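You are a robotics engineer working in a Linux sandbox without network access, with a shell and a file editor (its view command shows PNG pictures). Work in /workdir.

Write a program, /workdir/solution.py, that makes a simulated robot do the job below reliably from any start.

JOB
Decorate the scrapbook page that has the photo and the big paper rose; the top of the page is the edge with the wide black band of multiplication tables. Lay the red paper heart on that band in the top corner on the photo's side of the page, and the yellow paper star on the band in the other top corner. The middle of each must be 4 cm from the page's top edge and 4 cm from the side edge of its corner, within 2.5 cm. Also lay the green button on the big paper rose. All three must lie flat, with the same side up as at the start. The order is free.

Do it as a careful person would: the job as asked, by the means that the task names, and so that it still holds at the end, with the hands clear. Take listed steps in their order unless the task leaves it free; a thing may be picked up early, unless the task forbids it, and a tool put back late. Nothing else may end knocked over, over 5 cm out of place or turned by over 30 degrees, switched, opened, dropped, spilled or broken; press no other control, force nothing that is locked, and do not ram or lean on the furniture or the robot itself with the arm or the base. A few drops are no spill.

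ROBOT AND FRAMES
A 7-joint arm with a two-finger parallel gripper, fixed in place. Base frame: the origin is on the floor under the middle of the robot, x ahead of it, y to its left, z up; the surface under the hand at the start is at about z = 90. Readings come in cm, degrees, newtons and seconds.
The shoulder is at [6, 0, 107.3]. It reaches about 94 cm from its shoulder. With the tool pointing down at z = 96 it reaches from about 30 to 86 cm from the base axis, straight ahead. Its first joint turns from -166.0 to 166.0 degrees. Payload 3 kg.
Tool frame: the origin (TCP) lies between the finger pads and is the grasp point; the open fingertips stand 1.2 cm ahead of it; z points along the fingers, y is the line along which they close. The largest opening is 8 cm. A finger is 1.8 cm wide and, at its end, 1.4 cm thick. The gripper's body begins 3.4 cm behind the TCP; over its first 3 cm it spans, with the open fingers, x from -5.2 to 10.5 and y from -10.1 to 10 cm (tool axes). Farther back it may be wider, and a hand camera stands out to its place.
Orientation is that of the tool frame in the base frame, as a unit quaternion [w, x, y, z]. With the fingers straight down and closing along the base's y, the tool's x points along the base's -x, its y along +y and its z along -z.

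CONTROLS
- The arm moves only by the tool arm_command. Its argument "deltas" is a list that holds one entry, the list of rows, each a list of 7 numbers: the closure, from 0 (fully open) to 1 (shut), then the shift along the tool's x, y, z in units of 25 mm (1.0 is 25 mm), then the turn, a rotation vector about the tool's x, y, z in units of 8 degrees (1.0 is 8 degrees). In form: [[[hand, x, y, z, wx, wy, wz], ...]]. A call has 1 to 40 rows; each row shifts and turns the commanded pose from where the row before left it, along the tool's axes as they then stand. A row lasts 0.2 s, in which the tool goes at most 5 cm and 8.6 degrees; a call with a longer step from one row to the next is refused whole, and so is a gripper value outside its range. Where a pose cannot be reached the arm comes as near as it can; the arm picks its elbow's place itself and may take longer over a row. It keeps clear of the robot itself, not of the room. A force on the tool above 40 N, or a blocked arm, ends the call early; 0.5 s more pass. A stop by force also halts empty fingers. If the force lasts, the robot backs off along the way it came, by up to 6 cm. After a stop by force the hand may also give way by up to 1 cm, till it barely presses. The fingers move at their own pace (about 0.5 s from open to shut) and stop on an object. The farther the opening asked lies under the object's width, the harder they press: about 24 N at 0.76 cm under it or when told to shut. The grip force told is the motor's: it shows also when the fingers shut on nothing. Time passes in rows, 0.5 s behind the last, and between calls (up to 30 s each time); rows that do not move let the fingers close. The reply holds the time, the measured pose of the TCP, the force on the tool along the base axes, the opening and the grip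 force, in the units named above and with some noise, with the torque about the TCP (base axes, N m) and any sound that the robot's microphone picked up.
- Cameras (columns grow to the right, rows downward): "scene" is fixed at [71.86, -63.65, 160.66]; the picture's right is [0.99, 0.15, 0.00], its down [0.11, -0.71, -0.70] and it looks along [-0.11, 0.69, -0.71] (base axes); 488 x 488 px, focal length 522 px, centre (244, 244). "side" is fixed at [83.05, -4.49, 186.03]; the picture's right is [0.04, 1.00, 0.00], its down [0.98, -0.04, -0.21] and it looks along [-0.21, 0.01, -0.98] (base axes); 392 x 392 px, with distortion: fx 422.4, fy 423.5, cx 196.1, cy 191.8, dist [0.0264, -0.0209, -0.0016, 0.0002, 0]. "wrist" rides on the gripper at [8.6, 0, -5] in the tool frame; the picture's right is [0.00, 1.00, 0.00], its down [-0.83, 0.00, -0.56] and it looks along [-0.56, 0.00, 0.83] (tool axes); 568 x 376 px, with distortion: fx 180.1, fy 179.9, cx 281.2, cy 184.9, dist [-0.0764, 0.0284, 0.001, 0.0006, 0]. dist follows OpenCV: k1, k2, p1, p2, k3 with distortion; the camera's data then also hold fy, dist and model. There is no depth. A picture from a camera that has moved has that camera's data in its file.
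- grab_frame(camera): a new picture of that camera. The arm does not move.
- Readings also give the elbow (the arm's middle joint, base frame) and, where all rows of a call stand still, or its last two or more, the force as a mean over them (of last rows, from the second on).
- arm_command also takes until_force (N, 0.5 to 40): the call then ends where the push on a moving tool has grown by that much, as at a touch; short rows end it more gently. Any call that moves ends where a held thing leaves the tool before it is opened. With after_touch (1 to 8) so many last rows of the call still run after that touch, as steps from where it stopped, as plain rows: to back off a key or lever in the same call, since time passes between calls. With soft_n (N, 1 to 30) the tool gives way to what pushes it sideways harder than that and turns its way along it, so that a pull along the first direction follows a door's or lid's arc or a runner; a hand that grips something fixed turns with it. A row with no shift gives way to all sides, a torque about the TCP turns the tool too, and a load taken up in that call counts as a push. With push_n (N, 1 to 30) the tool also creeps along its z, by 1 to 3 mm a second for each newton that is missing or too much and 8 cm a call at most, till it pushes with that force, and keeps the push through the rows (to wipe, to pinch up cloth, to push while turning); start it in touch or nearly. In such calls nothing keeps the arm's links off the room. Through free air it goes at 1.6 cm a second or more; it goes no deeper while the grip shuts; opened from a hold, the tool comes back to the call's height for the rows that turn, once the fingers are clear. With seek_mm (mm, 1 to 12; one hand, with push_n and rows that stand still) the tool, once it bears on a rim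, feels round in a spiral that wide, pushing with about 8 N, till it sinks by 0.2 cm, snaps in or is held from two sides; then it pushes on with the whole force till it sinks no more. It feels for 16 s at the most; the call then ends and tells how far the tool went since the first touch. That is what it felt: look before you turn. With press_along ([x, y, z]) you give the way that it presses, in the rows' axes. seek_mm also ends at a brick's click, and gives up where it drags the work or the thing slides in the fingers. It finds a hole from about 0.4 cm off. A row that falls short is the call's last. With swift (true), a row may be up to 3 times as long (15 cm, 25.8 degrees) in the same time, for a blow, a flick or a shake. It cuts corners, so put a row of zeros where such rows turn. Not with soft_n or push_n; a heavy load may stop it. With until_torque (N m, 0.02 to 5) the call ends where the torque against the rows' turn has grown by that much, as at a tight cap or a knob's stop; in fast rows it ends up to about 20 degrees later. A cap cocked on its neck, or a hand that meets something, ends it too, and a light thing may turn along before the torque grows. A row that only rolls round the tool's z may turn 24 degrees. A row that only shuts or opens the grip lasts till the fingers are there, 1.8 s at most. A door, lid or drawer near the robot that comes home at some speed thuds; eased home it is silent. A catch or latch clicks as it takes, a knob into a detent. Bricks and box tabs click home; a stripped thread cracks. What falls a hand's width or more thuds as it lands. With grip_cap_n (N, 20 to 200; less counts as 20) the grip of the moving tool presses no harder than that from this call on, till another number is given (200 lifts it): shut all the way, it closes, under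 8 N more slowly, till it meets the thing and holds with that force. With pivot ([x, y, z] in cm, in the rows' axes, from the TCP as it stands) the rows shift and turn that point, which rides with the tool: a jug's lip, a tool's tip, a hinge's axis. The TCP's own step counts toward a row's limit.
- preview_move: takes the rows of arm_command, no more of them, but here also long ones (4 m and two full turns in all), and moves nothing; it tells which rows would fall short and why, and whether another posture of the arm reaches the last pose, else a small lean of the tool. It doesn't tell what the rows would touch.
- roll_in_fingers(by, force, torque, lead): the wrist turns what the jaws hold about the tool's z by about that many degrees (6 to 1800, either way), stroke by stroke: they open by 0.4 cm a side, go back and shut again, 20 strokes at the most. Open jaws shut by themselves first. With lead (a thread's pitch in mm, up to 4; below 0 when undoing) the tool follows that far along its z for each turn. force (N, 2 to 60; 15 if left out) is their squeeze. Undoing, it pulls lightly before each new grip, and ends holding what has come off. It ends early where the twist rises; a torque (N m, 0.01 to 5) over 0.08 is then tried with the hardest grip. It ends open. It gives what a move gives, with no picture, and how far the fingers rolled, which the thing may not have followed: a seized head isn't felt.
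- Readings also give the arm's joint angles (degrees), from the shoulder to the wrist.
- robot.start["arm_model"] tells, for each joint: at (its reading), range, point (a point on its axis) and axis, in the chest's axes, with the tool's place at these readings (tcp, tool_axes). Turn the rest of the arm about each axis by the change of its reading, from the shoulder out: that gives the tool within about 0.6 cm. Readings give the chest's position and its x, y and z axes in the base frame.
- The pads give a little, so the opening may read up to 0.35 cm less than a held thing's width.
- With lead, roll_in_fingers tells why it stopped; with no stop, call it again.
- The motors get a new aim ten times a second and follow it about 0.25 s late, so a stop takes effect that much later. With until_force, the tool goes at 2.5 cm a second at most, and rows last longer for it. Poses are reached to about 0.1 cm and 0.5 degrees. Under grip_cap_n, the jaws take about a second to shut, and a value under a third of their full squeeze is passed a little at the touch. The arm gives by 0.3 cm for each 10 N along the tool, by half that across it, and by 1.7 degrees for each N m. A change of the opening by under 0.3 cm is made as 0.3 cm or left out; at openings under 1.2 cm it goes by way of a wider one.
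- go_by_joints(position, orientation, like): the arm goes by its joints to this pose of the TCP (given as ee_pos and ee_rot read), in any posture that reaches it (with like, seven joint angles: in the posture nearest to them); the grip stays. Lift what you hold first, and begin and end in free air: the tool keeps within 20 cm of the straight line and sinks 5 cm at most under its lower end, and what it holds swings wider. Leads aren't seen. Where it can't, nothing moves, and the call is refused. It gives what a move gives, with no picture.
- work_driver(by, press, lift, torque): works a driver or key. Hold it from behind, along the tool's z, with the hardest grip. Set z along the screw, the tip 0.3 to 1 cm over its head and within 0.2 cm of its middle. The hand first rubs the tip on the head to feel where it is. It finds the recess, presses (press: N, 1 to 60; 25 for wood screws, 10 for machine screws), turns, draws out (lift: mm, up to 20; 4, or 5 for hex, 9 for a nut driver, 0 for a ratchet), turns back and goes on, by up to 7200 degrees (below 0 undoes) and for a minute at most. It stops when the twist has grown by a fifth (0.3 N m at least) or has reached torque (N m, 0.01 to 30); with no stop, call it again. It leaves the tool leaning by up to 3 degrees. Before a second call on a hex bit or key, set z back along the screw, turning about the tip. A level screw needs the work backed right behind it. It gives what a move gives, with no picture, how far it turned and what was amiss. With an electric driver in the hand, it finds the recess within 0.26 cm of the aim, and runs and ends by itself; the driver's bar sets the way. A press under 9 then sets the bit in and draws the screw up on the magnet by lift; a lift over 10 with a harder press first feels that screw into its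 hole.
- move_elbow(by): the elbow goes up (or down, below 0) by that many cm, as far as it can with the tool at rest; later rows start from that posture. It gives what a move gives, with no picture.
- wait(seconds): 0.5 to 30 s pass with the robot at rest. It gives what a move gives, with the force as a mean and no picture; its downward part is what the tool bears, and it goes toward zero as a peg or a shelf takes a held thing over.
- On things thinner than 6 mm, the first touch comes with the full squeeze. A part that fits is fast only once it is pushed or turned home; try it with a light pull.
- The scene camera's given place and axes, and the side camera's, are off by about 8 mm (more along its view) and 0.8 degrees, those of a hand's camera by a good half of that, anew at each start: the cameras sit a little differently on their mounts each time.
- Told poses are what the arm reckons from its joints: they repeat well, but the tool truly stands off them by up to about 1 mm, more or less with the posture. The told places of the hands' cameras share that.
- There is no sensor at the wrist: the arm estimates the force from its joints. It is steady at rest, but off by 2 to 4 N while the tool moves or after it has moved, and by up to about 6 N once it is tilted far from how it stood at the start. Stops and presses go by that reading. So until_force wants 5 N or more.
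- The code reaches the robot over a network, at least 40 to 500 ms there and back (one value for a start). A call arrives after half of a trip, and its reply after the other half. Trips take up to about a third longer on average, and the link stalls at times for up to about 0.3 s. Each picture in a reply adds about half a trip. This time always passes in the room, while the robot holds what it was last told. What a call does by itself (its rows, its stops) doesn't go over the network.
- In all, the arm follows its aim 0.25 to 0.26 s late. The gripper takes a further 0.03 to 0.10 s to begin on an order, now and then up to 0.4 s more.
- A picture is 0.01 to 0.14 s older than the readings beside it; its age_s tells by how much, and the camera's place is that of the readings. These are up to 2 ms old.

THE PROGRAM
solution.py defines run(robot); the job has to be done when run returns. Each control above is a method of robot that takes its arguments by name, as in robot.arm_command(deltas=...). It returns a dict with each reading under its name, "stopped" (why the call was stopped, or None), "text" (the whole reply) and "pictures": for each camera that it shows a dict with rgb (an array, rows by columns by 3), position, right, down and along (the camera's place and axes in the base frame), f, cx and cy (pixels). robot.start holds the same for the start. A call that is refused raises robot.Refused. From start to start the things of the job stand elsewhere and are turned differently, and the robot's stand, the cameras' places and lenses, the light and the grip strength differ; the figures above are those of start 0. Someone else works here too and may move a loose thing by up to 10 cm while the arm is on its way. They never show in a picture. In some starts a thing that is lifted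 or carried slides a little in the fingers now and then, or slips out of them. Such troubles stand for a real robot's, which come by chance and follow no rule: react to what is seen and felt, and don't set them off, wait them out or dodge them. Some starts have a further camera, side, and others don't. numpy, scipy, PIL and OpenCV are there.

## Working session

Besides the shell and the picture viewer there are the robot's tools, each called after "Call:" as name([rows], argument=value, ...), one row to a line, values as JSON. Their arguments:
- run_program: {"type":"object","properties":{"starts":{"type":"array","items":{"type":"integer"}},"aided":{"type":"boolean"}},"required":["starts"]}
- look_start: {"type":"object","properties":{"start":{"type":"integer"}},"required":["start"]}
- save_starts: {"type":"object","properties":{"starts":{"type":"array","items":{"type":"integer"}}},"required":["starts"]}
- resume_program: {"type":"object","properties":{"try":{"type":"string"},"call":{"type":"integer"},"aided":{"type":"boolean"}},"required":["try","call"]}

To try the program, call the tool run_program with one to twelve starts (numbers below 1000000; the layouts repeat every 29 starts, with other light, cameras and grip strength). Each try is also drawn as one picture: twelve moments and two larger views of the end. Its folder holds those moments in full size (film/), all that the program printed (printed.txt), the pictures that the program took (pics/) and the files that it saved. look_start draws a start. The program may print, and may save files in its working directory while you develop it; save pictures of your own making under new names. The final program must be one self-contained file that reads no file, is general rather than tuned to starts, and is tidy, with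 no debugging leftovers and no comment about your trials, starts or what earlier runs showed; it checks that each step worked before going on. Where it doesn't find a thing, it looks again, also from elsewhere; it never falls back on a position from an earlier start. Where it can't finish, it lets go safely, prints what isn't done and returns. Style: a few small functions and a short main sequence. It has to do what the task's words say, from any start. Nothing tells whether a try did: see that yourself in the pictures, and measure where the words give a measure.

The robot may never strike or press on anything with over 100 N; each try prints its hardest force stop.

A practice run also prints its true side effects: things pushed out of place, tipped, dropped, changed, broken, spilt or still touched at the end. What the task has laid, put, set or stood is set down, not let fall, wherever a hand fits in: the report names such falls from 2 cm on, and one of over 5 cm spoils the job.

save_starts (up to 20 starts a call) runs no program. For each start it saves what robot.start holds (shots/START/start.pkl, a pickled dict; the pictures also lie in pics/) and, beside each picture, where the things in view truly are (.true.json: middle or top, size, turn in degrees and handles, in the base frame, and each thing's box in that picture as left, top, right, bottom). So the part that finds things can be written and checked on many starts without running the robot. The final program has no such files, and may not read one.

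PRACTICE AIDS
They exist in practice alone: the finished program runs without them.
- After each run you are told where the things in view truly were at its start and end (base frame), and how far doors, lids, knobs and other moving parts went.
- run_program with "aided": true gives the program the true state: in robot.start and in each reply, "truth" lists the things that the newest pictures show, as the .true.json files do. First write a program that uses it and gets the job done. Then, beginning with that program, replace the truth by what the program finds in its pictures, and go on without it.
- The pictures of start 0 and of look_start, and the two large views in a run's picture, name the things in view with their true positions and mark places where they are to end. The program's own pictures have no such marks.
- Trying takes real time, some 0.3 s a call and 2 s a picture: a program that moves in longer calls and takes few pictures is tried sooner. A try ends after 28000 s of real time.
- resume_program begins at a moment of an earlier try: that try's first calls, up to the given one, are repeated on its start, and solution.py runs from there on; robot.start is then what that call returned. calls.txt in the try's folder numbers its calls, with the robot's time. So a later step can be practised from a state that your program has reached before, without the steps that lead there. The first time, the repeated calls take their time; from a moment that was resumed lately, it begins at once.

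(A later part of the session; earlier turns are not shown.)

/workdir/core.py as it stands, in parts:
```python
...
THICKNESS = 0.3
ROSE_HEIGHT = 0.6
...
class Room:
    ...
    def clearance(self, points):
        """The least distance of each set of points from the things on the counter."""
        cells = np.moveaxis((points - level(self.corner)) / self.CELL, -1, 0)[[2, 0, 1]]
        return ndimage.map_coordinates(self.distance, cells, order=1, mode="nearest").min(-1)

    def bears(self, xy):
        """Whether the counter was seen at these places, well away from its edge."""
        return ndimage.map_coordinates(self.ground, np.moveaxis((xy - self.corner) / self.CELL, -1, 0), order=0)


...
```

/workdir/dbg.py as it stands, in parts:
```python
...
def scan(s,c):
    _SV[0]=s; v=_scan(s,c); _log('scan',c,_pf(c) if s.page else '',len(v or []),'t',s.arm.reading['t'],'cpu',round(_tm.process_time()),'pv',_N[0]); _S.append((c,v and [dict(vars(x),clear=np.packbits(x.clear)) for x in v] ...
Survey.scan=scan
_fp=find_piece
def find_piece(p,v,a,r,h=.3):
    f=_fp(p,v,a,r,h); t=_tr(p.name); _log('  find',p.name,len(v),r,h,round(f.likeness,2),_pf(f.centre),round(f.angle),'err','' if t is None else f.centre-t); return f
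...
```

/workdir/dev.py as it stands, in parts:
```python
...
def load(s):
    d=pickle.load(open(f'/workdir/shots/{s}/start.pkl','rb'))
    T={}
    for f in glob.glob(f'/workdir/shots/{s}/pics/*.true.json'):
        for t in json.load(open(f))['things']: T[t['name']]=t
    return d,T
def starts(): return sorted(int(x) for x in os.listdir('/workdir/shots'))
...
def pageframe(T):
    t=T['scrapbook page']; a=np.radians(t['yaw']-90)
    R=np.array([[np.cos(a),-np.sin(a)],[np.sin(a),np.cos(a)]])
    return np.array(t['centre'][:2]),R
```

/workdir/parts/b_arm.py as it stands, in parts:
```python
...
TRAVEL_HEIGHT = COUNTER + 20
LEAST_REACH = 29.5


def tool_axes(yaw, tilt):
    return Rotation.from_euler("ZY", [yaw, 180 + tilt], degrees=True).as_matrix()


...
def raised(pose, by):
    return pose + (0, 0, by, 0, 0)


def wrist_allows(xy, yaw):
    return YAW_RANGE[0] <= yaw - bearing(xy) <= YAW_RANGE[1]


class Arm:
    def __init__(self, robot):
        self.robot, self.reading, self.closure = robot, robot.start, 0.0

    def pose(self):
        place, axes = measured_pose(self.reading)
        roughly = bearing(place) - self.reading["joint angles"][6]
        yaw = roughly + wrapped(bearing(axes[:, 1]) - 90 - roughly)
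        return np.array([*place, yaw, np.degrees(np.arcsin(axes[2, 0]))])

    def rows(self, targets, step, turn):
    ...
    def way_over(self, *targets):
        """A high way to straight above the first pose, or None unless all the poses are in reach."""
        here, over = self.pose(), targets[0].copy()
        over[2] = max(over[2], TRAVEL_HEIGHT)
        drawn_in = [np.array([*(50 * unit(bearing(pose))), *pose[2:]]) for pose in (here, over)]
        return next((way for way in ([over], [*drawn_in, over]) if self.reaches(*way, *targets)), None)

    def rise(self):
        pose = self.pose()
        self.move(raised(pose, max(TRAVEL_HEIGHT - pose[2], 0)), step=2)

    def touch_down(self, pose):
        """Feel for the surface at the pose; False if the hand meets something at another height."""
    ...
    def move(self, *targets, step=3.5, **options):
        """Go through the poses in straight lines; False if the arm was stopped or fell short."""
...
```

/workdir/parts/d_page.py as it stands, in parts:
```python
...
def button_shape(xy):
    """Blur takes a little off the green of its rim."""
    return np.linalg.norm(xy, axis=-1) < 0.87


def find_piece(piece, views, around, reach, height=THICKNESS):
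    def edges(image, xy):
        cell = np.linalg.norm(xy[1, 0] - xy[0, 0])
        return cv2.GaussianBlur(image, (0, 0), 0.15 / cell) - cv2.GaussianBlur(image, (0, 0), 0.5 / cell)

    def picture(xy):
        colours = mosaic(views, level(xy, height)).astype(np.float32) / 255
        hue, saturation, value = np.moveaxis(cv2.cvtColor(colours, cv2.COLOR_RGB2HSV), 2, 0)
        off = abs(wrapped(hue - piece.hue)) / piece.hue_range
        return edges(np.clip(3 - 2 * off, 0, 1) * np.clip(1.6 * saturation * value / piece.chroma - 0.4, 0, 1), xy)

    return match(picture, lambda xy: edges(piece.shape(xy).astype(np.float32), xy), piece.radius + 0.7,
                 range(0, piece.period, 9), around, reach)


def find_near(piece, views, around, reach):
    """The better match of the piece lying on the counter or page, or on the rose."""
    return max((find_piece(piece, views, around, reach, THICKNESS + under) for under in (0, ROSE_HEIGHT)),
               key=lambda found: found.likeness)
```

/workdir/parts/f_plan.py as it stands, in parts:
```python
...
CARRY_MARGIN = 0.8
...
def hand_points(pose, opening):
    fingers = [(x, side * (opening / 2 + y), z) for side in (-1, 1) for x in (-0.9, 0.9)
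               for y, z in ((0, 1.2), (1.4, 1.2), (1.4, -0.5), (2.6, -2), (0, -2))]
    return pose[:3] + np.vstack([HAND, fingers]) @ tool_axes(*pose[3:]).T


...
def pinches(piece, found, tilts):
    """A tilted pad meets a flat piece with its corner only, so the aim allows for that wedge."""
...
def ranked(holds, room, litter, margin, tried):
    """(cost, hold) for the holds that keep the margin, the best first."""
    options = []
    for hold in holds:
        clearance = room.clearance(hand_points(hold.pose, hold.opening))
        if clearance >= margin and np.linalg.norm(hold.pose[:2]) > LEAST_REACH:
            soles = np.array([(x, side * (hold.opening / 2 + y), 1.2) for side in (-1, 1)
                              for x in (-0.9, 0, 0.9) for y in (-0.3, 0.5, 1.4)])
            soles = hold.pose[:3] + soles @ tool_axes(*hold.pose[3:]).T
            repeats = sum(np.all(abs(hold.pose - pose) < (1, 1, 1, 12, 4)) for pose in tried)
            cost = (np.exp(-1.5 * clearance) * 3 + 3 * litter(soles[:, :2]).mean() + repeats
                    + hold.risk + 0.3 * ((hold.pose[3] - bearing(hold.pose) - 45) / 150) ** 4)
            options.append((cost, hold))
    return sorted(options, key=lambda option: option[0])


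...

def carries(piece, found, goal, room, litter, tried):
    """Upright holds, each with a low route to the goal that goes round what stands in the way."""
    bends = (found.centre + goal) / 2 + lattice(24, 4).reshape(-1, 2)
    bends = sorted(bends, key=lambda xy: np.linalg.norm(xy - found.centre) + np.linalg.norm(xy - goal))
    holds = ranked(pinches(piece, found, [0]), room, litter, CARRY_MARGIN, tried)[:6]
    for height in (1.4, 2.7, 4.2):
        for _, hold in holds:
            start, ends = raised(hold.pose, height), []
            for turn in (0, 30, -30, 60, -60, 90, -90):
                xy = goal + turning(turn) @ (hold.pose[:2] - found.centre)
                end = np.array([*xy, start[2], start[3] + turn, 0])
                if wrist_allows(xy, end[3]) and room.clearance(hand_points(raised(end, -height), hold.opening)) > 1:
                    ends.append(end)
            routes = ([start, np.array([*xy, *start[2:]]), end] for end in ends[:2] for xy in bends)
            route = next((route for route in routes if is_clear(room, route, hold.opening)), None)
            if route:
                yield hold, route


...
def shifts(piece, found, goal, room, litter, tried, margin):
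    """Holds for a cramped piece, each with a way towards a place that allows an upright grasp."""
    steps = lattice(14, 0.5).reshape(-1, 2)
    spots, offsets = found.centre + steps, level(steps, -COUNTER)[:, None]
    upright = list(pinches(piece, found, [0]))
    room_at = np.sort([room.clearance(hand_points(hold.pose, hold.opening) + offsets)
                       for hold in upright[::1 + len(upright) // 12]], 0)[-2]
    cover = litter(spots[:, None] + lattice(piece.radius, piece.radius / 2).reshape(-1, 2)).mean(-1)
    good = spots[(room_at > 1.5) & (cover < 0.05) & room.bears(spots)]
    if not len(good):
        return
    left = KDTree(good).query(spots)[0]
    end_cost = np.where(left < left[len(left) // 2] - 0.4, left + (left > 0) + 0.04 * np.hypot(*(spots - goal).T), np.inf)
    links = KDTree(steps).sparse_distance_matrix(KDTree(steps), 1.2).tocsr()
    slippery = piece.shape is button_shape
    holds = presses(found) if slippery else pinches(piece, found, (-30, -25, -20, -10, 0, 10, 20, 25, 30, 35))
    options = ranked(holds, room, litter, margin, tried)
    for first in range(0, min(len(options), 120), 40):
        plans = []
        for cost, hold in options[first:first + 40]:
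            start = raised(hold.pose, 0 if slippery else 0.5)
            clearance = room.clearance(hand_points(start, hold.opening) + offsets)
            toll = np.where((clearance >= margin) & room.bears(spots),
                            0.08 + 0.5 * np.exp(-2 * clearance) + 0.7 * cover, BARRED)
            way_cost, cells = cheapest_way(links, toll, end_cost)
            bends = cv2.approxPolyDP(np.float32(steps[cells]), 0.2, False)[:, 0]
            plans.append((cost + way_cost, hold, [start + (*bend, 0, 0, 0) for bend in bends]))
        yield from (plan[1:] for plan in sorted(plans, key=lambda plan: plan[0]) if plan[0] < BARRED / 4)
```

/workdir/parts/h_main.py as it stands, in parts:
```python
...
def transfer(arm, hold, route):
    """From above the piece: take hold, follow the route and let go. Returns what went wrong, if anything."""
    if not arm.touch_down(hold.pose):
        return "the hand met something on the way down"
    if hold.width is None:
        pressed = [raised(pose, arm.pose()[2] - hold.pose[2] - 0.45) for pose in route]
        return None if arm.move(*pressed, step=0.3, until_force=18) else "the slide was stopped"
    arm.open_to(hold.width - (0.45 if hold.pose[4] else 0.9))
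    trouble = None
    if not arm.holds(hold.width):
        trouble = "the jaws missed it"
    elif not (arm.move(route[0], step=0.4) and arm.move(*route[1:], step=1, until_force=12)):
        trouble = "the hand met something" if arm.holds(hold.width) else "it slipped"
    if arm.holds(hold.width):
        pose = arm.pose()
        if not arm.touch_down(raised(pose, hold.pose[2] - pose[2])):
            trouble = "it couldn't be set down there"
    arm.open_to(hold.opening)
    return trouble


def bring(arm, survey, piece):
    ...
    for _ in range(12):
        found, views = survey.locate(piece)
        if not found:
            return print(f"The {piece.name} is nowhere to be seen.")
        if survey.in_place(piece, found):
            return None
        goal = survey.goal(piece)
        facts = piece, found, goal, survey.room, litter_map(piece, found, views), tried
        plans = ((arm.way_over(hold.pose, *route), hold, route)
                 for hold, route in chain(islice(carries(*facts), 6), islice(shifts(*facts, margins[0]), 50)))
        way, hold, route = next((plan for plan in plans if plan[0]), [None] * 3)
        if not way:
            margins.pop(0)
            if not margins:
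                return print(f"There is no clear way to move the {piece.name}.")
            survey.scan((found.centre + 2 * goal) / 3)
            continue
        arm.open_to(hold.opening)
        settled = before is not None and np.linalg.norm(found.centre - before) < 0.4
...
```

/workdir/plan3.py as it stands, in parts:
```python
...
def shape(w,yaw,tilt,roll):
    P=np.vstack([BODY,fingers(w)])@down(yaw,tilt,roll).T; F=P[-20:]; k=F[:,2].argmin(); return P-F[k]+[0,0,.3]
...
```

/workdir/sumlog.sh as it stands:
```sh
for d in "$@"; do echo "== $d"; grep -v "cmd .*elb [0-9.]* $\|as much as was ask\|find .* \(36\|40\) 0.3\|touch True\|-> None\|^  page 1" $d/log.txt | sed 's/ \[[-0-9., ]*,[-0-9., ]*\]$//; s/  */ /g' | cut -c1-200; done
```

View /workdir/runs/015_start4/film.png

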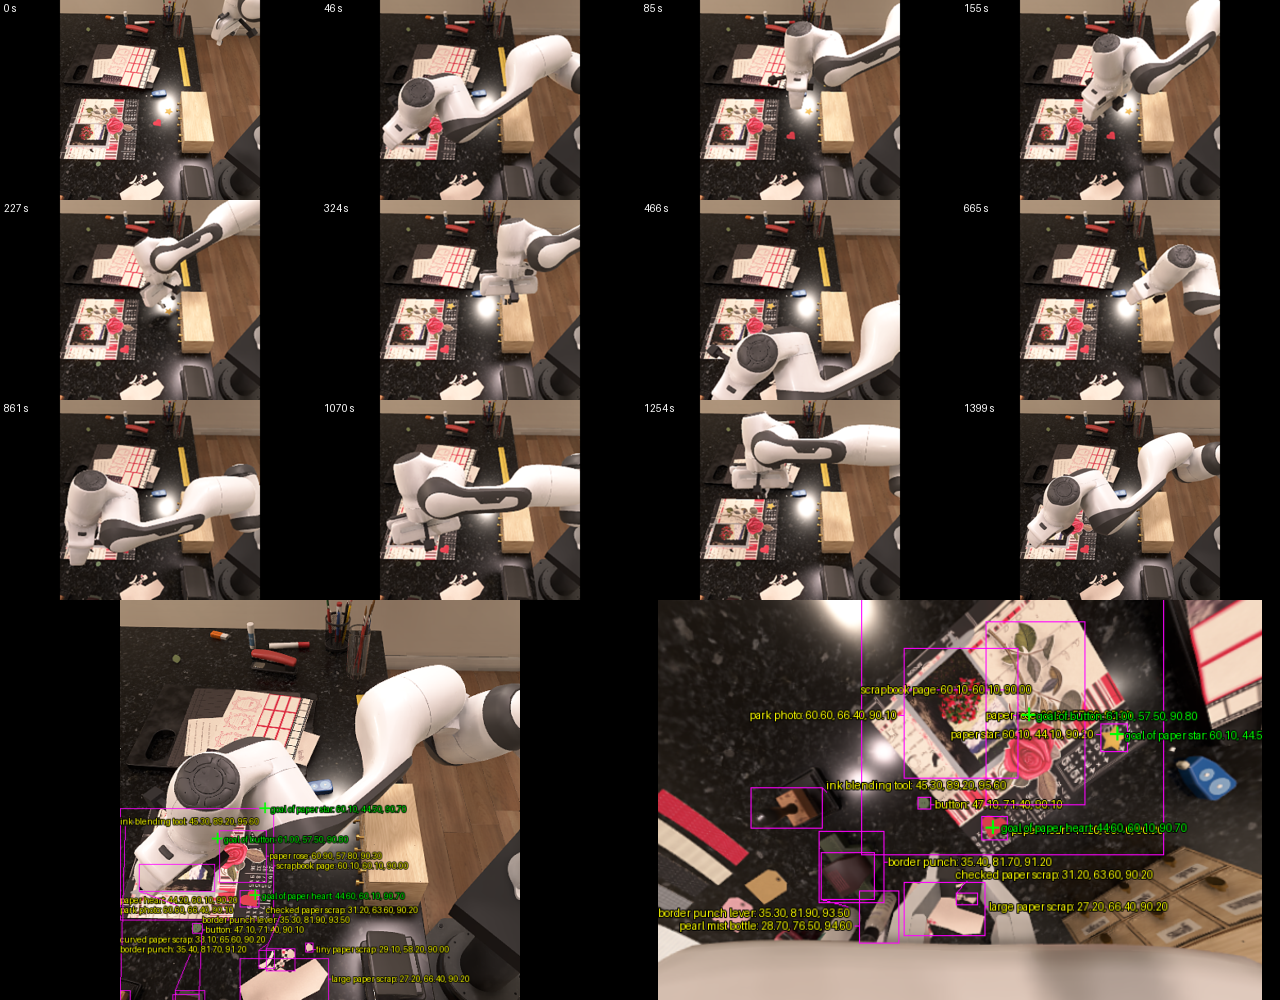

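```bash
cd /workdir && cp -r parts parts_015 && python - <<'E'
def edit(p,*pairs):
    s=open(p).read()
    for a,b in pairs:
        assert a in s,(p,a)
        s=s.replace(a,b)
    open(p,'w').write(s)
edit('parts/b_arm.py',
("LEAST_REACH = 29.5\n","SHOULDER = np.array([6.0, 0.0])\nWRIST_LENGTH = 21\n"),
('''

class Arm:''','''

def stretch(xy):
    return np.linalg.norm(xy - SHOULDER, axis=-1)


def within_reach(pose):
    """A quick guess for a pose near the counter; the robot's preview has the last word."""
    wrist = pose[:2] - WRIST_LENGTH * tool_axes(*pose[3:])[:2, 2]
    return np.linalg.norm(pose[:2]) > 29.5 and stretch(wrist) < 79.5


def overhead(pose):
    """The pose at travel height above this one, drawn in if the arm is too short up there."""
    if pose[2] >= TRAVEL_HEIGHT:
        return pose
    xy = SHOULDER + (pose[:2] - SHOULDER) * min(75 / stretch(pose[:2]), 1)
    return np.array([*xy, TRAVEL_HEIGHT, *pose[3:]])


class Arm:'''),
('''        """A high way to straight above the first pose, or None unless all the poses are in reach."""
        here, over = self.pose(), targets[0].copy()
        over[2] = max(over[2], TRAVEL_HEIGHT)
''','''        """A high way to above the first pose, or None unless all the poses are in reach."""
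        here, over = self.pose(), overhead(targets[0])
'''),
('''        pose = self.pose()
        self.move(raised(pose, max(TRAVEL_HEIGHT - pose[2], 0)), step=2)
''','''        pose = self.pose()
        if pose[2] < TRAVEL_HEIGHT:
            self.move(raised(pose, min(TRAVEL_HEIGHT - pose[2], 6)), overhead(pose), step=2)
'''))
edit('parts/d_page.py',
('''    """Blur takes a little off the green of its rim."""
    return np.linalg.norm(xy, axis=-1) < 0.87''','''    return np.linalg.norm(xy, axis=-1) < 0.95'''),
('''def find_piece(piece, views, around, reach, height=THICKNESS):
''','''def find_piece(piece, views, around, reach, on_rose=False):
    """On the rose a piece lies higher, and the red around it bleeds into its rim."""
    height, shrink = THICKNESS + on_rose * ROSE_HEIGHT, 1 - on_rose * 0.15 / piece.radius

'''),
("edges(piece.shape(xy).astype(np.float32), xy), piece.radius + 0.7,","edges(np.float32(piece.shape(xy / shrink)), xy), piece.radius + 0.7,"),
("reach, THICKNESS + under) for under in (0, ROSE_HEIGHT)),","reach, on_rose) for on_rose in (False, True)),"))
edit('parts/f_plan.py',
("np.linalg.norm(hold.pose[:2]) > LEAST_REACH","within_reach(hold.pose)"),
('''def carries(piece, found, goal, room, litter, tried):
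    """Upright holds, each''','''def carries(piece, found, goal, room, litter, tried, tilts):
    """Holds, each'''),
("ranked(pinches(piece, found, [0]), room, litter, CARRY_MARGIN","ranked(pinches(piece, found, tilts), room, litter, CARRY_MARGIN"),
('''start[3] + turn, 0])
                if wrist_allows(xy, end[3]) and room.clearance(hand_points(raised(end, -height), hold.opening)) > 1:
''','''start[3] + turn, start[4]])
                if (wrist_allows(xy, end[3]) and within_reach(end)
                        and room.clearance(hand_points(raised(end, -height), hold.opening)) > 1):
'''),
('"""Holds for a cramped piece,','"""Holds for a cramped or distant piece,'),
("(cover < 0.05) & room.bears(spots)]","(cover < 0.05) & room.bears(spots) & (stretch(spots) < 77)]"))
edit('parts/h_main.py',
('''        plans = ((arm.way_over(hold.pose, *route), hold, route)
                 for hold, route in chain(islice(carries(*facts), 6), islice(shifts(*facts, margins[0]), 50)))
''','''        moves = chain(islice(carries(*facts, [0]), 6), islice(shifts(*facts, margins[0]), 50),
                      islice(carries(*facts, [-20, 20]), 12))
        plans = ((arm.way_over(raised(hold.pose, 6), hold.pose, *route), hold, route) for hold, route in moves)
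'''),
('''            trouble = "it couldn't be set down there"
''','''            trouble = "it couldn't be set down there"
        arm.move(raised(arm.pose(), 0.12))
'''),
('"the hand met something on the way down"','"the hand didn\'t get down to it"'))
edit('dbg.py',("def find_piece(p,v,a,r,h=.3):","def find_piece(p,v,a,r,h=False):"),
("'pv',_N[0])","'pv',_N[0],'pg',_T.get('scrapbook page',{}).get('centre',[0])[:2],_T.get('scrapbook page',{}).get('yaw'))"))
edit('sumlog.sh',("\\(36\\|40\\) 0.3","\\(36\\|40\\) False"))
E
sh mk.sh; python - <<'E'
import sys; sys.path.insert(0,'/workdir')
from dev import *
for s in starts():
    d,T=load(s); c,R=pageframe(T); print(s,c,round(np.degrees(np.arctan2(R[1,0],R[0,0]))),'goal stretch',np.linalg.norm(c+R@(-3.3,-1.25)-(6,0)).round(1),'button',np.linalg.norm(np.array(T['button']['centre'][:2])-(6,0)).round(1),list(d['pictures']))
E
```

```text
789 core.py
0 [80. -5.] 0 goal stretch 71.0 button 47.3 ['scene', 'wrist', 'side']
1 [56.6 56.6] 45 goal stretch 72.6 button 72.4 ['scene', 'wrist', 'side']
2 [80. -5.] 0 goal stretch 71.0 button 53.4 ['scene', 'wrist', 'side']
3 [56.6 56.6] 45 goal stretch 72.6 button 52.1 ['scene', 'wrist', 'side']
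4 [60.1 60.1] 45 goal stretch 77.5 button 82.4 ['scene', 'wrist', 'side']
5 [56.6 56.6] 45 goal stretch 72.6 button 47.8 ['scene', 'wrist', 'side']
6 [56.6 56.6] 45 goal stretch 72.6 button 54.0 ['scene', 'wrist', 'side']
7 [56.6 63.6] 45 goal stretch 77.9 button 55.5 ['scene', 'wrist', 'side']
8 [56.6 56.6] 45 goal stretch 72.6 button 53.8 ['scene', 'wrist', 'side']
9 [60.1 60.1] 45 goal stretch 77.5 button 57.1 ['scene', 'wrist', 'side']
10 [53. 53.] 45 goal stretch 67.5 button 46.9 ['scene', 'wrist', 'side']
11 [56.6 63.6] 45 goal stretch 77.9 button 49.3 ['scene', 'wrist', 'side']
12 [60.1 60.1] 45 goal stretch 77.5 button 69.1 ['scene', 'wrist', 'side']
13 [80. -5.] 0 goal stretch 71.0 button 53.0 ['scene', 'wrist', 'side']
14 [ 49.5 -56.6] -45 goal stretch 68.3 button 49.6 ['scene', 'wrist', 'side']
15 [49.5 56.6] 45 goal stretch 68.0 button 67.5 ['scene', 'wrist', 'side']
16 [85.  0.] 0 goal stretch 75.7 button 60.3 ['scene', 'wrist', 'side']
17 [53.  60.1] 45 goal stretch 72.9 button 75.9 ['scene', 'wrist', 'side']
18 [53. 53.] 45 goal stretch 67.5 button 64.3 ['scene', 'wrist', 'side']
19 [75. -5.] 0 goal stretch 66.0 button 29.7 ['scene', 'wrist', 'side']
```

Call:
run_program(starts=[4,17,7,5], aided=true)

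```text
start 4: the program crashed; ended at 1346 s after 1436 calls; force stops 0; side effects: none; picture: runs/016_start4/film.png
truly, at the start (base frame, cm): paper heart middle [44.2, 41.7, 90.1], turned 176.0 degrees; scrapbook page middle [60.1, 60.1, 90.0], turned 135.0 degrees; paper star middle [45.5, 33.4, 90.1], turned -160.0 degrees; button middle [47.1, 71.4, 90.1], turned 100.0 degrees; paper rose middle [60.9, 57.8, 90.3], turned 135.0 degrees; buttons drawer middle [38.1, 26.9, 97.0], slid to 0.0 (shut 0.0, open 7.5); ruler middle [61.5, 4.9, 90.1], turned 138.0 degrees; studs drawer middle [38.1, 26.9, 92.0], slid to 0.0 (shut 0.0, open 7.5); gems drawer middle [32.5, 32.5, 97.0], slid to 0.0 (shut 0.0, open 7.5); trim chest middle [32.0, 32.0, 95.2], turned 135.0 degrees; spares drawer middle [32.5, 32.5, 92.0], slid to 0.0 (shut 0.0, open 7.5); tape runner middle [56.0, 30.2, 90.8], turned 57.0 degrees; tags drawer middle [26.9, 38.1, 97.0], slid to 0.0 (shut 0.0, open 7.5); script paper middle [68.8, 24.4, 92.3], its own corners [[75.5, 21.2, 92.4], [69.6, 31.7, 92.5], [62.2, 27.6, 92.1], [68.1, 17.1, 91.6]], 100% lying open; art brush middle [79.7, -11.0, 102.6], turned 153.0 degrees; art brush middle [79.4, -12.2, 102.6], turned -175.0 degrees
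truly, at the end (base frame, cm): paper heart middle [44.2, 60.0, 90.2], turned 177.0 degrees; scrapbook page middle [60.1, 60.1, 90.0], turned 135.0 degrees; paper star middle [60.1, 44.1, 90.2], turned -161.0 degrees; button middle [58.6, 56.9, 90.7], turned 101.0 degrees; paper rose middle [60.9, 57.8, 90.4], turned 135.0 degrees; water glass middle [3.5, 60.1, 94.6], turned 135.0 degrees; sponge middle [-5.7, 73.5, 91.6]; hole punch lever middle [15.9, 51.4, 95.8], turned to -0.0 degrees (shut 0.0, open 16.0); hole punch middle [15.2, 50.6, 91.9], turned 140.0 degrees; lid of the black ink pad middle [13.2, 73.6, 91.3], turned -97.0 degrees; notebook middle [-15.6, 91.9, 90.6], turned 140.0 degrees
truly, parts that move: buttons drawer slides from 0 (shut) to 75 (open) mm: 0 at the start, 0 to 0 on the way, 0 at the end; studs drawer slides from 0 (shut) to 75 (open) mm: 0 at the start, 0 to 0 on the way, 0 at the end; gems drawer slides from 0 (shut) to 75 (open) mm: 0 at the start, 0 to 0 on the way, 0 at the end; spares drawer slides from 0 (shut) to 75 (open) mm: 0 at the start, 0 to 0 on the way, 0 at the end; tags drawer slides from 0 (shut) to 75 (open) mm: 0 at the start, 0 to 0 on the way, 0 at the end; pearl mist pump slides from 0 (shut) to 5 (open) mm: -0 at the start, -0 to -0 on the way, -0 at the end; border punch lever turns from 0 (shut) to 14 (open) degrees: -0 at the start, -0 to -0 on the way, -0 at the end; scraps drawer slides from 0 (shut) to 75 (open) mm: 0 at the start, 0 to 0 on the way, 0 at the end
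tton: it isn't seen where it lay.
The button is nowhere to be seen.
Traceback (most recent call last):
  File "solution.py", line 837, in run
    try: _run(_Proxy(robot))
         ~~~~^^^^^^^^^^^^^^^
  File "solution.py", line 785, in run
    bring(arm, survey, piece)
    ~~~~~^^^^^^^^^^^^^^^^^^^^
  File "solution.py", line 741, in bring
    found, views = survey.locate(piece)
                   ~~~~~~~~~~~~~^^^^^^^
  File "solution.py", line 698, in locate
    return self.search(hints, lambda views, spot: find_near(piece, views, spot, 6), piece.sure)
           ~~~~~~~~~~~^^^^^^^^^^^^^^^^^^^^^^^^^^^^^^^^^^^^^^^^^^^^^^^^^^^^^^^^^^^^^^^^^^^^^^^^^
  File "solution.py", line 663, in search
    views = self.scan(spot)
  File "solution.py", line 819, in scan
    _SV[0]=s; v=_scan(s,c); _log('scan',c,_pf(c) if s.page else '',len(v or []),'t',s.arm.reading['t'],'cpu',round(_tm.process_time()),'pv',_N[0],'pg',_T.get('scrapbook page',{}).get('centre',[0])[:2],_T.get('scrapbook page',{}).get('yaw')); _S.append((c,v and [dict(vars(x),clear=np.packbits(x.clear)) for x in v])); return v
                ~~~~~^^^^^
  File "solution.py", line 642, in scan
    if self.go_to_view(centre + 8.5 * turning(bearing(centre)) @ station, wish)]
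       ~~~~~~~~~~~~~~~^^^^^^^^^^^^^^^^^^^^^^^^^^^^^^^^^^^^^^^^^^^^^^^^^^^^^^^^^
  File "solution.py", line 632, in go_to_view
    way = wrist_allows(pose, yaw) and self.arm.way_over(pose)
                                      ~~~~~~~~~~~~~~~~~^^^^^^
  File "solution.py", line 127, in way_over
    return next((way for way in ([over], [*drawn_in, over]) if self.reaches(*way, *targets)), None)
  File "solution.py", line 127, in <genexpr>
    return next((way for way in ([over], [*drawn_in, over]) if self.reaches(*way, *targets)), None)
                                                               ~~~~~~~~~~~~^^^^^^^^^^^^^^^^
  File "solution.py", line 119, in reaches
    return "every row is in reach" in self.robot.preview_move(deltas=[self.rows(targets, 15, 40)])["text"]
                                      ^^^^^^^^^^^^^^^^^^^^^^^
  File "solution.py", line 808, in __getattr__
    if _N[0]>1500 or len(_S)>26: raise RuntimeError('debug cap')
                                 ^^^^^^^^^^^^^^^^^^^^^^^^^^^^^^^
RuntimeError: debug cap

start 17: the program ran to its end; ended at 345 s after 283 calls; force stops 0; side effects: none; picture: runs/016_start17/film.png
truly, at the start (base frame, cm): paper heart middle [44.7, 22.8, 90.1], turned 71.0 degrees; scrapbook page middle [53.0, 60.1, 90.0], turned 135.0 degrees; paper star middle [40.9, 32.9, 90.1], turned -77.0 degrees; button middle [32.1, 71.3, 90.1], turned 173.0 degrees; paper rose middle [53.8, 57.8, 90.3], turned 135.0 degrees; hole punch lever middle [8.8, 51.4, 95.8], turned to -0.0 degrees (shut 0.0, open 16.0); tags drawer middle [19.9, 38.1, 97.0], slid to 0.0 (shut 0.0, open 7.5); hole punch middle [8.1, 50.6, 91.9], turned 140.0 degrees; scraps drawer middle [19.9, 38.1, 92.0], slid to 0.0 (shut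 0.0, open 7.5); water glass middle [-3.5, 60.1, 94.6], turned 135.0 degrees; tiny paper scrap middle [22.0, 58.2, 90.0], turned 135.0 degrees; gems drawer middle [25.4, 32.5, 97.0], slid to 0.0 (shut 0.0, open 7.5); trim chest middle [25.0, 32.0, 95.2], turned 135.0 degrees; large paper scrap middle [20.1, 66.4, 90.2], turned 135.0 degrees; checked paper scrap middle [24.1, 63.6, 90.2], turned 135.0 degrees; clear cap middle [21.6, 76.5, 100.2], turned 83.0 degrees
truly, at the end (base frame, cm): paper heart middle [36.9, 60.0, 90.2], turned 68.0 degrees; scrapbook page middle [53.0, 60.1, 90.0], turned 135.0 degrees; paper star middle [53.1, 44.1, 90.2], turned -92.0 degrees; button middle [51.6, 56.9, 90.7], turned 173.0 degrees; paper rose middle [53.8, 57.8, 90.4], turned 135.0 degrees; park photo middle [53.5, 66.4, 90.1], turned 135.0 degrees; clear cap middle [21.6, 76.5, 100.2], turned 83.0 degrees; pearl mist pump middle [21.6, 76.5, 100.3], slid to -0.0 (shut 0.0, open 0.5); curved paper scrap middle [26.0, 65.6, 90.2], turned 135.0 degrees; checked paper scrap middle [24.1, 63.6, 90.2], turned 135.0 degrees; border punch lever middle [28.2, 81.9, 93.5], turned to -0.0 degrees (shut 0.0, open 14.0); pearl mist bottle middle [21.6, 76.5, 94.6], turned 83.0 degrees; tiny paper scrap middle [22.0, 58.2, 90.0], turned 135.0 degrees; border punch middle [28.3, 81.7, 91.2], turned 125.0 degrees; ink blending tool middle [38.3, 89.2, 95.6], turned 121.0 degrees; large paper scrap middle [20.1, 66.4, 90.2], turned 135.0 degrees
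truly, parts that move: hole punch lever turns from 0 (shut) to 16 (open) degrees: -0 at the start, -0 to -0 on the way, -0 at the end; tags drawer slides from 0 (shut) to 75 (open) mm: 0 at the start, 0 to 0 on the way, 0 at the end; scraps drawer slides from 0 (shut) to 75 (open) mm: 0 at the start, 0 to 0 on the way, 0 at the end; gems drawer slides from 0 (shut) to 75 (open) mm: 0 at the start, 0 to 0 on the way, 0 at the end; buttons drawer slides from 0 (shut) to 75 (open) mm: 0 at the start, 0 to 0 on the way, 0 at the end; studs drawer slides from 0 (shut) to 75 (open) mm: 0 at the start, 0 to 0 on the way, 0 at the end; spares drawer slides from 0 (shut) to 75 (open) mm: 0 at the start, 0 to 0 on the way, 0 at the end; pearl mist pump slides from 0 (shut) to 5 (open) mm: -0 at the start, -0 to -0 on the way, -0 at the end
The heart, the star and the button lie in their places.

start 7: the program ran to its end; ended at 289 s after 221 calls; force stops 0; side effects: none; picture: runs/016_start7/film.png
truly, at the start (base frame, cm): paper heart middle [39.0, 19.3, 90.1], turned -17.0 degrees; scrapbook page middle [56.6, 63.6, 90.0], turned 135.0 degrees; paper star middle [44.5, 50.0, 90.1], turned 168.0 degrees; button middle [33.2, 48.4, 90.1], turned -175.0 degrees; paper rose middle [57.3, 61.3, 90.3], turned 135.0 degrees; buttons drawer middle [34.5, 30.5, 97.0], slid to 0.0 (shut 0.0, open 7.5); ruler middle [58.0, 8.5, 90.1], turned 138.0 degrees; studs drawer middle [34.5, 30.5, 92.0], slid to 0.0 (shut 0.0, open 7.5); gems drawer middle [29.0, 36.0, 97.0], slid to 0.0 (shut 0.0, open 7.5); trim chest middle [28.5, 35.6, 95.2], turned 135.0 degrees; spares drawer middle [29.0, 36.0, 92.0], slid to 0.0 (shut 0.0, open 7.5); tape runner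 middle [52.4, 33.7, 90.8], turned 57.0 degrees; tags drawer middle [23.4, 41.6, 97.0], slid to 0.0 (shut 0.0, open 7.5); script paper middle [65.3, 27.9, 92.3], its own corners [[71.9, 24.8, 92.4], [66.1, 35.2, 92.5], [58.7, 31.1, 92.1], [64.5, 20.7, 91.6]], 100% lying open; scraps drawer middle [23.4, 41.6, 92.0], slid to 0.0 (shut 0.0, open 7.5)
truly, at the end (base frame, cm): paper heart middle [40.8, 63.7, 90.2], turned -17.0 degrees; scrapbook page middle [56.6, 63.6, 90.0], turned 135.0 degrees; paper star middle [56.6, 47.7, 90.2], turned 168.0 degrees; button middle [55.1, 60.4, 90.7], turned 155.0 degrees; paper rose middle [57.3, 61.3, 90.4], turned 135.0 degrees; park photo middle [57.0, 70.0, 90.1], turned 135.0 degrees; clear cap middle [25.2, 80.0, 100.2], turned 83.0 degrees; curved paper scrap middle [29.6, 69.1, 90.2], turned 135.0 degrees; checked paper scrap middle [27.6, 67.2, 90.2], turned 135.0 degrees; border punch lever middle [31.7, 85.4, 93.5], turned to -0.0 degrees (shut 0.0, open 14.0); pearl mist bottle middle [25.2, 80.0, 94.6], turned 83.0 degrees; border punch middle [31.8, 85.2, 91.2], turned 125.0 degrees; ink blending tool middle [41.8, 92.7, 95.6], turned 121.0 degrees; large paper scrap middle [23.6, 70.0, 90.2], turned 135.0 degrees; brown ink pad middle [42.4, 93.0, 91.0], turned 122.0 degrees; lid of the brown ink pad middle [42.4, 93.0, 90.6], turned 122.0 degrees
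truly, parts that move: buttons drawer slides from 0 (shut) to 75 (open) mm: 0 at the start, 0 to 0 on the way, 0 at the end; studs drawer slides from 0 (shut) to 75 (open) mm: 0 at the start, 0 to 0 on the way, 0 at the end; gems drawer slides from 0 (shut) to 75 (open) mm: 0 at the start, 0 to 0 on the way, 0 at the end; spares drawer slides from 0 (shut) to 75 (open) mm: 0 at the start, 0 to 0 on the way, 0 at the end; tags drawer slides from 0 (shut) to 75 (open) mm: 0 at the start, 0 to 0 on the way, 0 at the end; scraps drawer slides from 0 (shut) to 75 (open) mm: 0 at the start, 0 to 0 on the way, 0 at the end; pearl mist pump slides from 0 (shut) to 5 (open) mm: -0 at the start, -0 to -0 on the way, -0 at the end; border punch lever turns from 0 (shut) to 14 (open) degrees: -0 at the start, -0 to -0 on the way, -0 at the end
The heart, the star and the button lie in their places.

start 5: the program ran to its end; ended at 351 s after 318 calls; force stops 0; side effects: none; picture: runs/016_start5/film.png
truly, at the start (base frame, cm): paper heart middle [61.6, 37.5, 90.1], turned -156.0 degrees; scrapbook page middle [56.6, 56.6, 90.0], turned 135.0 degrees; paper star middle [39.6, 42.2, 90.1], turned -59.0 degrees; button middle [24.4, 44.1, 90.1], turned -161.0 degrees; paper rose middle [57.3, 54.3, 90.3], turned 135.0 degrees; buttons drawer middle [34.5, 23.4, 97.0], slid to 0.0 (shut 0.0, open 7.5); studs drawer middle [34.5, 23.4, 92.0], slid to 0.0 (shut 0.0, open 7.5); gems drawer middle [29.0, 29.0, 97.0], slid to 0.0 (shut 0.0, open 7.5); trim chest middle [28.5, 28.5, 95.2], turned 135.0 degrees; tape runner middle [52.4, 26.6, 90.8], turned 57.0 degrees; spares drawer middle [29.0, 29.0, 92.0], slid to 0.0 (shut 0.0, open 7.5); tags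 drawer middle [23.4, 34.5, 97.0], slid to 0.0 (shut 0.0, open 7.5); ruler middle [58.0, 1.4, 90.1], turned 138.0 degrees; script paper middle [65.3, 20.9, 92.3], its own corners [[71.9, 17.7, 92.4], [66.1, 28.2, 92.5], [58.7, 24.1, 92.1], [64.5, 13.6, 91.6]], 100% lying open; scraps drawer middle [23.4, 34.5, 92.0], slid to 0.0 (shut 0.0, open 7.5); label sheet middle [76.8, 24.1, 92.5], its own corners [[95.0, 18.2, 92.4], [77.4, 43.1, 92.5], [58.6, 29.9, 92.4], [76.2, 5.0, 92.2]], 100% lying open
truly, at the end (base frame, cm): paper heart middle [40.5, 57.0, 90.2], turned -162.0 degrees; scrapbook page middle [56.4, 56.6, 90.0], turned 135.0 degrees; paper star middle [56.6, 41.0, 90.2], turned -89.0 degrees; button middle [54.9, 53.4, 90.7], turned -167.0 degrees; paper rose middle [57.2, 54.3, 90.4], turned 135.0 degrees; park photo middle [56.9, 62.9, 90.1], turned 135.0 degrees; curved paper scrap middle [29.6, 62.1, 90.2], turned 135.0 degrees; ink blending tool middle [41.8, 85.7, 95.6], turned 121.0 degrees; checked paper scrap middle [27.6, 60.1, 90.2], turned 135.0 degrees; clear cap middle [25.2, 73.0, 100.2], turned 83.0 degrees; pearl mist pump middle [25.2, 73.0, 100.3], slid to -0.0 (shut 0.0, open 0.5); border punch lever middle [31.7, 78.3, 93.5], turned to -0.0 degrees (shut 0.0, open 14.0); brown ink pad middle [42.4, 85.9, 91.0], turned 122.0 degrees; lid of the brown ink pad middle [42.4, 85.9, 90.6], turned 122.0 degrees; tiny paper scrap middle [25.6, 54.7, 90.0], turned 135.0 degrees; border punch middle [31.8, 78.1, 91.2], turned 125.0 degrees
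truly, parts that move: buttons drawer slides from 0 (shut) to 75 (open) mm: 0 at the start, 0 to 0 on the way, 0 at the end; studs drawer slides from 0 (shut) to 75 (open) mm: 0 at the start, 0 to 0 on the way, 0 at the end; gems drawer slides from 0 (shut) to 75 (open) mm: 0 at the start, 0 to 0 on the way, 0 at the end; spares drawer slides from 0 (shut) to 75 (open) mm: 0 at the start, 0 to 0 on the way, 0 at the end; tags drawer slides from 0 (shut) to 75 (open) mm: 0 at the start, 0 to 0 on the way, 0 at the end; scraps drawer slides from 0 (shut) to 75 (open) mm: 0 at the start, 0 to 0 on the way, 0 at the end; pearl mist pump slides from 0 (shut) to 5 (open) mm: -0 at the start, -0 to -0 on the way, -0 at the end; border punch lever turns from 0 (shut) to 14 (open) degrees: -0 at the start, -0 to -0 on the way, -0 at the end
Moving the button: it slipped.
The heart, the star and the button lie in their places.
```

```bash
cd /workdir && sh sumlog.sh runs/016_start4 | tail -n +18 | cut -c1-170| head -60; grep "find button.* \(36\|40\) " runs/016_start4/log.txt | head -20;  for s in 17 7 5; do sh sumlog.sh runs/016_start$s | grep "==\|button\|TRANSFER\|SHORT\|cmd" | cut -c1-170; done
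```

```text
 TRANSFER [-24.73 -9.22 1.2 136.66 0. ] 4.0 clr 2.4 route [-24.73 -9.22 2.6 136.66 0. ] [-18.17 -9.96 2.6 136.66 0. ] [-10.68 -11.6 2.6 136.66 0. ]
scan [47.09 71.28] [-1.29 17.12] 9 t 267.6 cpu 45 pv 97 pg [60.1, 60.1] 135.0
 find button 9 6 False 0.87 [-1.16 17.26] 20 err [-0.02 0.08]
 find button 9 6 True 0.86 [-1.11 17.23] 0 err [0.04 0.09]
 find button 1 3 False 0.69 [-1.24 17.17] 4 err [-0.02 -0.04]
 TRANSFER [-5.19 19.68 1.5 59. 0. ] None clr 2.4 route [-5.19 19.68 1.5 59. 0. ] [-10.84 19.68 1.5 59. 0. ]
scan [43.05 67.57] [-6.77 17.34] 9 t 377.1 cpu 61 pv 163 pg [60.1, 60.1] 135.0
 find button 9 6 False 0.81 [-6.75 17.38] 1 err [0.04 0. ]
 find button 9 6 True 0.79 [-6.73 17.39] 2 err [0.04 0.03]
 find button 1 3 False 0.48 [-6.9 17.34] 0 err [-0.04 -0.12]
scan [43.05 67.57] [-6.77 17.34] 9 t 465.8 cpu 69 pv 246 pg [60.1, 60.1] 135.0
 find button 9 6 False 0.74 [-6.69 17.37] 26 err [0.09 0.04]
 find button 9 6 True 0.72 [-6.73 17.41] 2 err [0.04 0.04]
 find button 1 3 False 0.75 [-6.82 17.31] 0 err [ 0.04 -0.09]
 TRANSFER [-6.69 17.37 1.2 80.94 0. ] 1.9 clr 2.4 route [-6.69 17.37 2.6 80.94 0. ] [-5. 8.06 2.6 80.94 0. ] [-3.3 -1.25 2.6 80.94 0. ]
scan [54.45 54.43] [-8. -0.] 9 t 534.9 cpu 77 pv 269 pg [60.1, 60.1] 135.0
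 page 9 0.77 [60.13 60.08] 45.2 1
 find heart 9 2 False 0.8 [-11.28 11.16] 177 err [ 0.06 -0.04]
 find heart 9 2 True 0.67 [-11.26 11.1 ] 176 err [ 0.11 -0.07]
 find star 9 2 False 0.93 [-11.27 -11.05] 1 err [-0.02 0.02]
 find star 9 2 True 0.88 [-11.16 -10.88] 3 err [-0.06 0.21]
 find button 9 2 False 0.27 [-3.41 -1.49] 2 err [ 0.18 -0.28]
 find button 9 2 True 0.49 [-3.45 -1.16] 2 err [-0.08 -0.08]
scan [58.62 56.83] [-3.37 -1.23] 9 t 593.3 cpu 87 pv 348 pg [60.1, 60.1] 135.0
 find button 9 6 False 0.17 [-3.3 -1.52] -24 err [ 0.28 -0.22]
 find button 9 6 True 0.32 [-3.46 -1.2 ] 2 err [-0.06 -0.11]
scan [43.09 67.64] [-6.66 17.41] 9 t 676.8 cpu 97 pv 437 pg [60.1, 60.1] 135.0
 find button 9 6 False 0.0 [-15.12 17.43] 0 err [-21.49 4.76]
 find button 9 6 True 0.0 [-15.12 17.43] 0 err [-21.49 4.76]
scan [31.83 31.81] [-40. 0.13] 9 t 710.3 cpu 112 pv 446 pg [60.1, 60.1] 135.0
 find button 9 6 False 0.0 [-48.46 0.15] 0 err [-32.75 -31.07]
 find button 9 6 True 0.0 [-48.46 0.15] 0 err [-32.75 -31.07]
scan [49.52 49.48] [-15. 0.05] 9 t 749.8 cpu 126 pv 463 pg [60.1, 60.1] 135.0
 find button 9 6 False 0.0 [-23.46 0.07] 0 err [-15.07 -13.4 ]
 find button 9 6 True 0.0 [-23.46 0.07] 0 err [-15.07 -13.4 ]
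scan [13.17 43.03] [-45.2 21.27] 9 t 785.7 cpu 142 pv 472 pg [60.1, 60.1] 135.0
 find button 9 6 False 0.0 [-53.66 21.29] 0 err [-51.41 -19.85]
 find button 9 6 True 0.0 [-53.66 21.29] 0 err [-51.41 -19.85]
scan [20.49 66.93] [-23.09 32.94] 9 t 823.1 cpu 157 pv 493 pg [60.1, 60.1] 135.0
 find button 9 6 False 0.0 [-31.55 32.96] 0 err [-44.09 4.05]
 find button 9 6 True 0.0 [-31.55 32.96] 0 err [-44.09 4.05]
scan [43.04 13.14] [-45.33 -20.98] 9 t 860.6 cpu 171 pv 502 pg [60.1, 60.1] 135.0
 find button 9 6 False 0.0 [-53.79 -20.96] 0 err [-21.54 -49.74]
 find button 9 6 True 0.0 [-53.79 -20.96] 0 err [-21.54 -49.74]
scan [66.95 20.44] [-23.3 -32.79] 9 t 897.9 cpu 185 pv 535 pg [60.1, 60.1] 135.0
 find button 9 6 False 0.0 [-31.76 -32.77] 0 err [ 2.37 -42.44]
 find button 9 6 True 0.0 [-31.76 -32.77] 0 err [ 2.37 -42.44]
scan [-8.57 44.18] [-59.72 37.49] 9 t 935.3 cpu 198 pv 546 pg [60.1, 60.1] 135.0
 find button 9 6 False 0.0 [-68.18 37.52] 0 err [-73.15 -18.7 ]
 find button 9 6 True 0.0 [-68.18 37.52] 0 err [-73.15 -18.7 ]
scan [-13.33 68.72] [-45.67 58.18] 9 t 984.6 cpu 211 pv 592 pg [60.1, 60.1] 135.0
 find button 9 6 False 0.52 [-39.86 59.56] 10 err [-68.81 16.92]
 find button 9 6 True 0.45 [-40.08 59.78] 8 err [-69.12 16.92]
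scan [54.48 54.41] [-8. 0.] 9 t 1034.1 cpu 217 pv 656 pg [60.1, 60.1] 135.0
 page 9 0.76 [60.06 60.07] 45.1 1
 find heart 9 2 False 0.85 [-11.25 11.12] 178 err [ 0.05 -0.06]
 find heart 9 2 True 0.74 [-11.25 10.94] 177 err [ 0.17 -0.19]
 find star 9 2 False 0.91 [-11.23 -11.05] 1 err [-0.05 0.03]
 find star 9 2 True 0.88 [-11.1 -10.91] 2 err [-0.07 0.22]
 find button 9 2 False 0.29 [-3.62 -0.84] -4 err [-0.49 0.01]
  find button 9 36 False 0.88 [-1.29 17.12] 2 err [-0.01 -0.12]
  find button 9 36 False 0.17 [-3.3  -1.52] -24 err [ 0.28 -0.22]
  find button 9 36 False 0.27 [-3.12 -0.89] 1 err [-0.04  0.35]
  find button 9 36 False 0.74 [-6.66 17.41] 26 err [-15.51  10.74]
  find button 9 36 False 0.35 [-3.25 -1.  ] 2 err [-0.05  0.17]
  find button 9 36 False 0.17 [-3.3  -1.52] -24 err [ 0.28 -0.22]
  find button 9 36 False 0.27 [-3.12 -0.89] 1 err [-0.04  0.35]
  find button 9 36 False 0.74 [-6.66 17.41] 26 err [-15.51  10.74]
  find button 9 36 False 0.81 [-6.71 17.42] 1 err [-15.56  10.7 ]
  find button 1 40 False 0.13 [-33.22 -12.35] 24 err [-13.14 -29.08]
  find button 1 40 False 0.43 [-3.41 -0.51] 20 err [-0.52  0.41]
  find button 1 36 False 0.01 [6.57 5.46] 0 err [ 2.29 11.69]
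  find button 1 36 False 0.18 [-3.16 -0.91] -2 err [-0.06  0.3 ]
  find button 1 36 False 0.3 [-3.47 -0.84] 16 err [-0.33  0.13]
  find button 1 36 False 0.19 [27.67 -8.01] 27 err [26.72 17.15]
  find button 1 36 False 0.12 [12.75 15.54] 22 err [-0.5  23.18]
  find button 1 36 False 0.28 [-3.03 -0.92] 2 err [0.04 0.39]
  find button 1 36 False 0.0 [-57.56  17.55] 0 err [-51.5  -25.25]
  find button 1 36 False 0.21 [21.85 13.46] 34 err [ 7.39 28.16]
  find button 1 36 False 0.29 [26.4   8.34] -34 err [14.22 27.78]
== runs/016_start17
 TRANSFER [-32.34 -20.88 1.2 -19.02 0. ] 3.5 clr 1.91 route [-32.34 -20.88 3.9 -19.02 0. ] [-21.72 -15.94 3.9 -19.02 0. ] [-11.19 10.68 3.9 -19.02 0. ]
 TRANSFER [-27.58 -10.81 1.34 147.49 -10. ] 4.0 clr 1.26 route [-27.58 -10.81 1.84 147.49 -10. ] [-24.75 -10.81 1.84 147.49 -10. ]
 TRANSFER [-24.66 -10.15 1.2 39.68 0. ] 4.0 clr 2.18 route [-24.66 -10.15 2.6 39.68 0. ] [-18.15 -10.86 2.6 39.68 0. ] [-10.65 -10.73 2.6 39.68 0. ]
 find button 9 6 False 0.94 [-6.9 22.7] 3 err [ 0.02 -0.11]
 find button 9 6 True 0.91 [-6.98 22.78] 25 err [-0.09 -0.1 ]
 find button 1 3 False 0.98 [-6.97 22.71] 2 err [-0.04 -0.14]
 TRANSFER [-6.9 22.7 1.2 67.75 0. ] 1.9 clr 2.4 route [-6.9 22.7 2.6 67.75 0. ] [-5.1 10.72 2.6 67.75 0. ] [-3.3 -1.25 2.6 67.75 0. ]
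 find button 9 2 False 0.52 [-3.16 -1.16] 9 err [-0.04 0.09]
 find button 9 2 True 0.93 [-3.28 -1.33] 4 err [-0.01 -0.11]
== runs/016_start7
 TRANSFER [-44.31 -18.75 1.2 72.71 0. ] 3.5 clr 1.28 route [-44.31 -18.75 3.9 72.71 0. ] [-27.55 -26.44 3.9 72.71 0. ] [-11.62 11.17 3.9 72.71 0. ]
 TRANSFER [-18.6 -1.28 1.2 32.31 0. ] 4.0 clr 2.4 route [-18.6 -1.28 2.6 32.31 0. ] [-14.6 -6.04 2.6 32.31 0. ] [-11.7 -11.5 2.6 32.31 0. ]
 find button 9 6 False 0.95 [-27.33 5.78] 1 err [ 0.05 -0.01]
 find button 9 6 True 0.96 [-27.32 5.81] 5 err [0.04 0.02]
 find button 1 3 False 0.94 [-27.25 5.81] 2 err [0.09 0.06]
 TRANSFER [-27.32 5.81 1.2 199.49 0. ] 1.9 clr 1.3 route [-27.32 5.81 2.6 199.49 0. ] [-15.31 2.28 2.6 199.49 0. ] [ -3.3 -1.25 2.6 169.49 0. ]
 find button 9 2 False 0.54 [-3.25 -1.3 ] 5 err [0.13 0. ]
 find button 9 2 True 0.88 [-3.32 -1.24] 2 err [0.04 0. ]
== runs/016_start5
 TRANSFER [ -9.4 -16.84 1.2 114.31 0. ] 3.5 clr 1.55 route [ -9.4 -16.84 2.6 114.31 0. ] [-10.46 -3. 2.6 114.31 0. ] [-10.78 11.45 2.6 114.31 0. ]
 TRANSFER [-21.75 1.52 1.2 166.11 0. ] 4.0 clr 2.4 route [-21.75 1.52 2.6 166.11 0. ] [-16.76 -4.74 2.6 166.11 0. ] [-10.52 -11.31 2.6 166.11 0. ]
 find button 9 6 False 0.98 [-31.65 13.66] 0 err [0.01 0. ]
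 find button 9 6 True 0.97 [-31.6 13.63] 1 err [0.06 0.02]
 find button 1 3 False 0.95 [-31.61 13.62] 0 err [0.06 0. ]
 TRANSFER [-26.33 11.78 1.5 63.41 0. ] None clr 1.4 route [-26.33 11.78 1.5 63.41 0. ] [-24.21 11.79 1.5 63.41 0. ] [-22.09 12.51 1.5 63.41 0. ]
 find button 9 6 False 0.99 [-27.43 14.27] 2 err [-0.02 -0. ]
 find button 9 6 True 0.98 [-27.45 14.24] 0 err [-0. -0.03]
 find button 1 3 False 0.99 [-27.39 14.23] 3 err [0.04 0. ]
 TRANSFER [-27.43 14.27 1.2 177.19 0. ] 1.9 clr 2.0 route [-27.43 14.27 2.6 177.19 0. ] [-15.37 6.51 2.6 177.19 0. ] [ -3.3 -1.25 2.6 177.19 0. ]
 cmd 30 {'until_force': 12} 264.1 [43.46, 50.95, 92.59] w 1.0 0.1 F [-4.0, 0.4, -0.8] elb 131.08 stopped in row 18: the held thing left the tool; the commanded pose is
 find button 9 6 False 0.99 [-13.98 5.69] 4 err [-0.01 0.03]
 find button 9 6 True 0.94 [-13.94 5.67] 2 err [0.03 0.05]
 find button 1 3 False 0.97 [-13.87 5.7 ] 27 err [0.06 0.12]
 TRANSFER [-13.98 5.69 1.2 29.05 0. ] 1.9 clr 2.4 route [-13.98 5.69 2.6 29.05 0. ] [-8.64 2.22 2.6 29.05 0. ] [-3.3 -1.25 2.6 29.05 0. ]
 find button 9 2 False 0.58 [-3.13 -1.17] 5 err [0.1 0.08]
 find button 9 2 True 0.95 [-3.33 -1.08] 4 err [-0.1 0.01]
```

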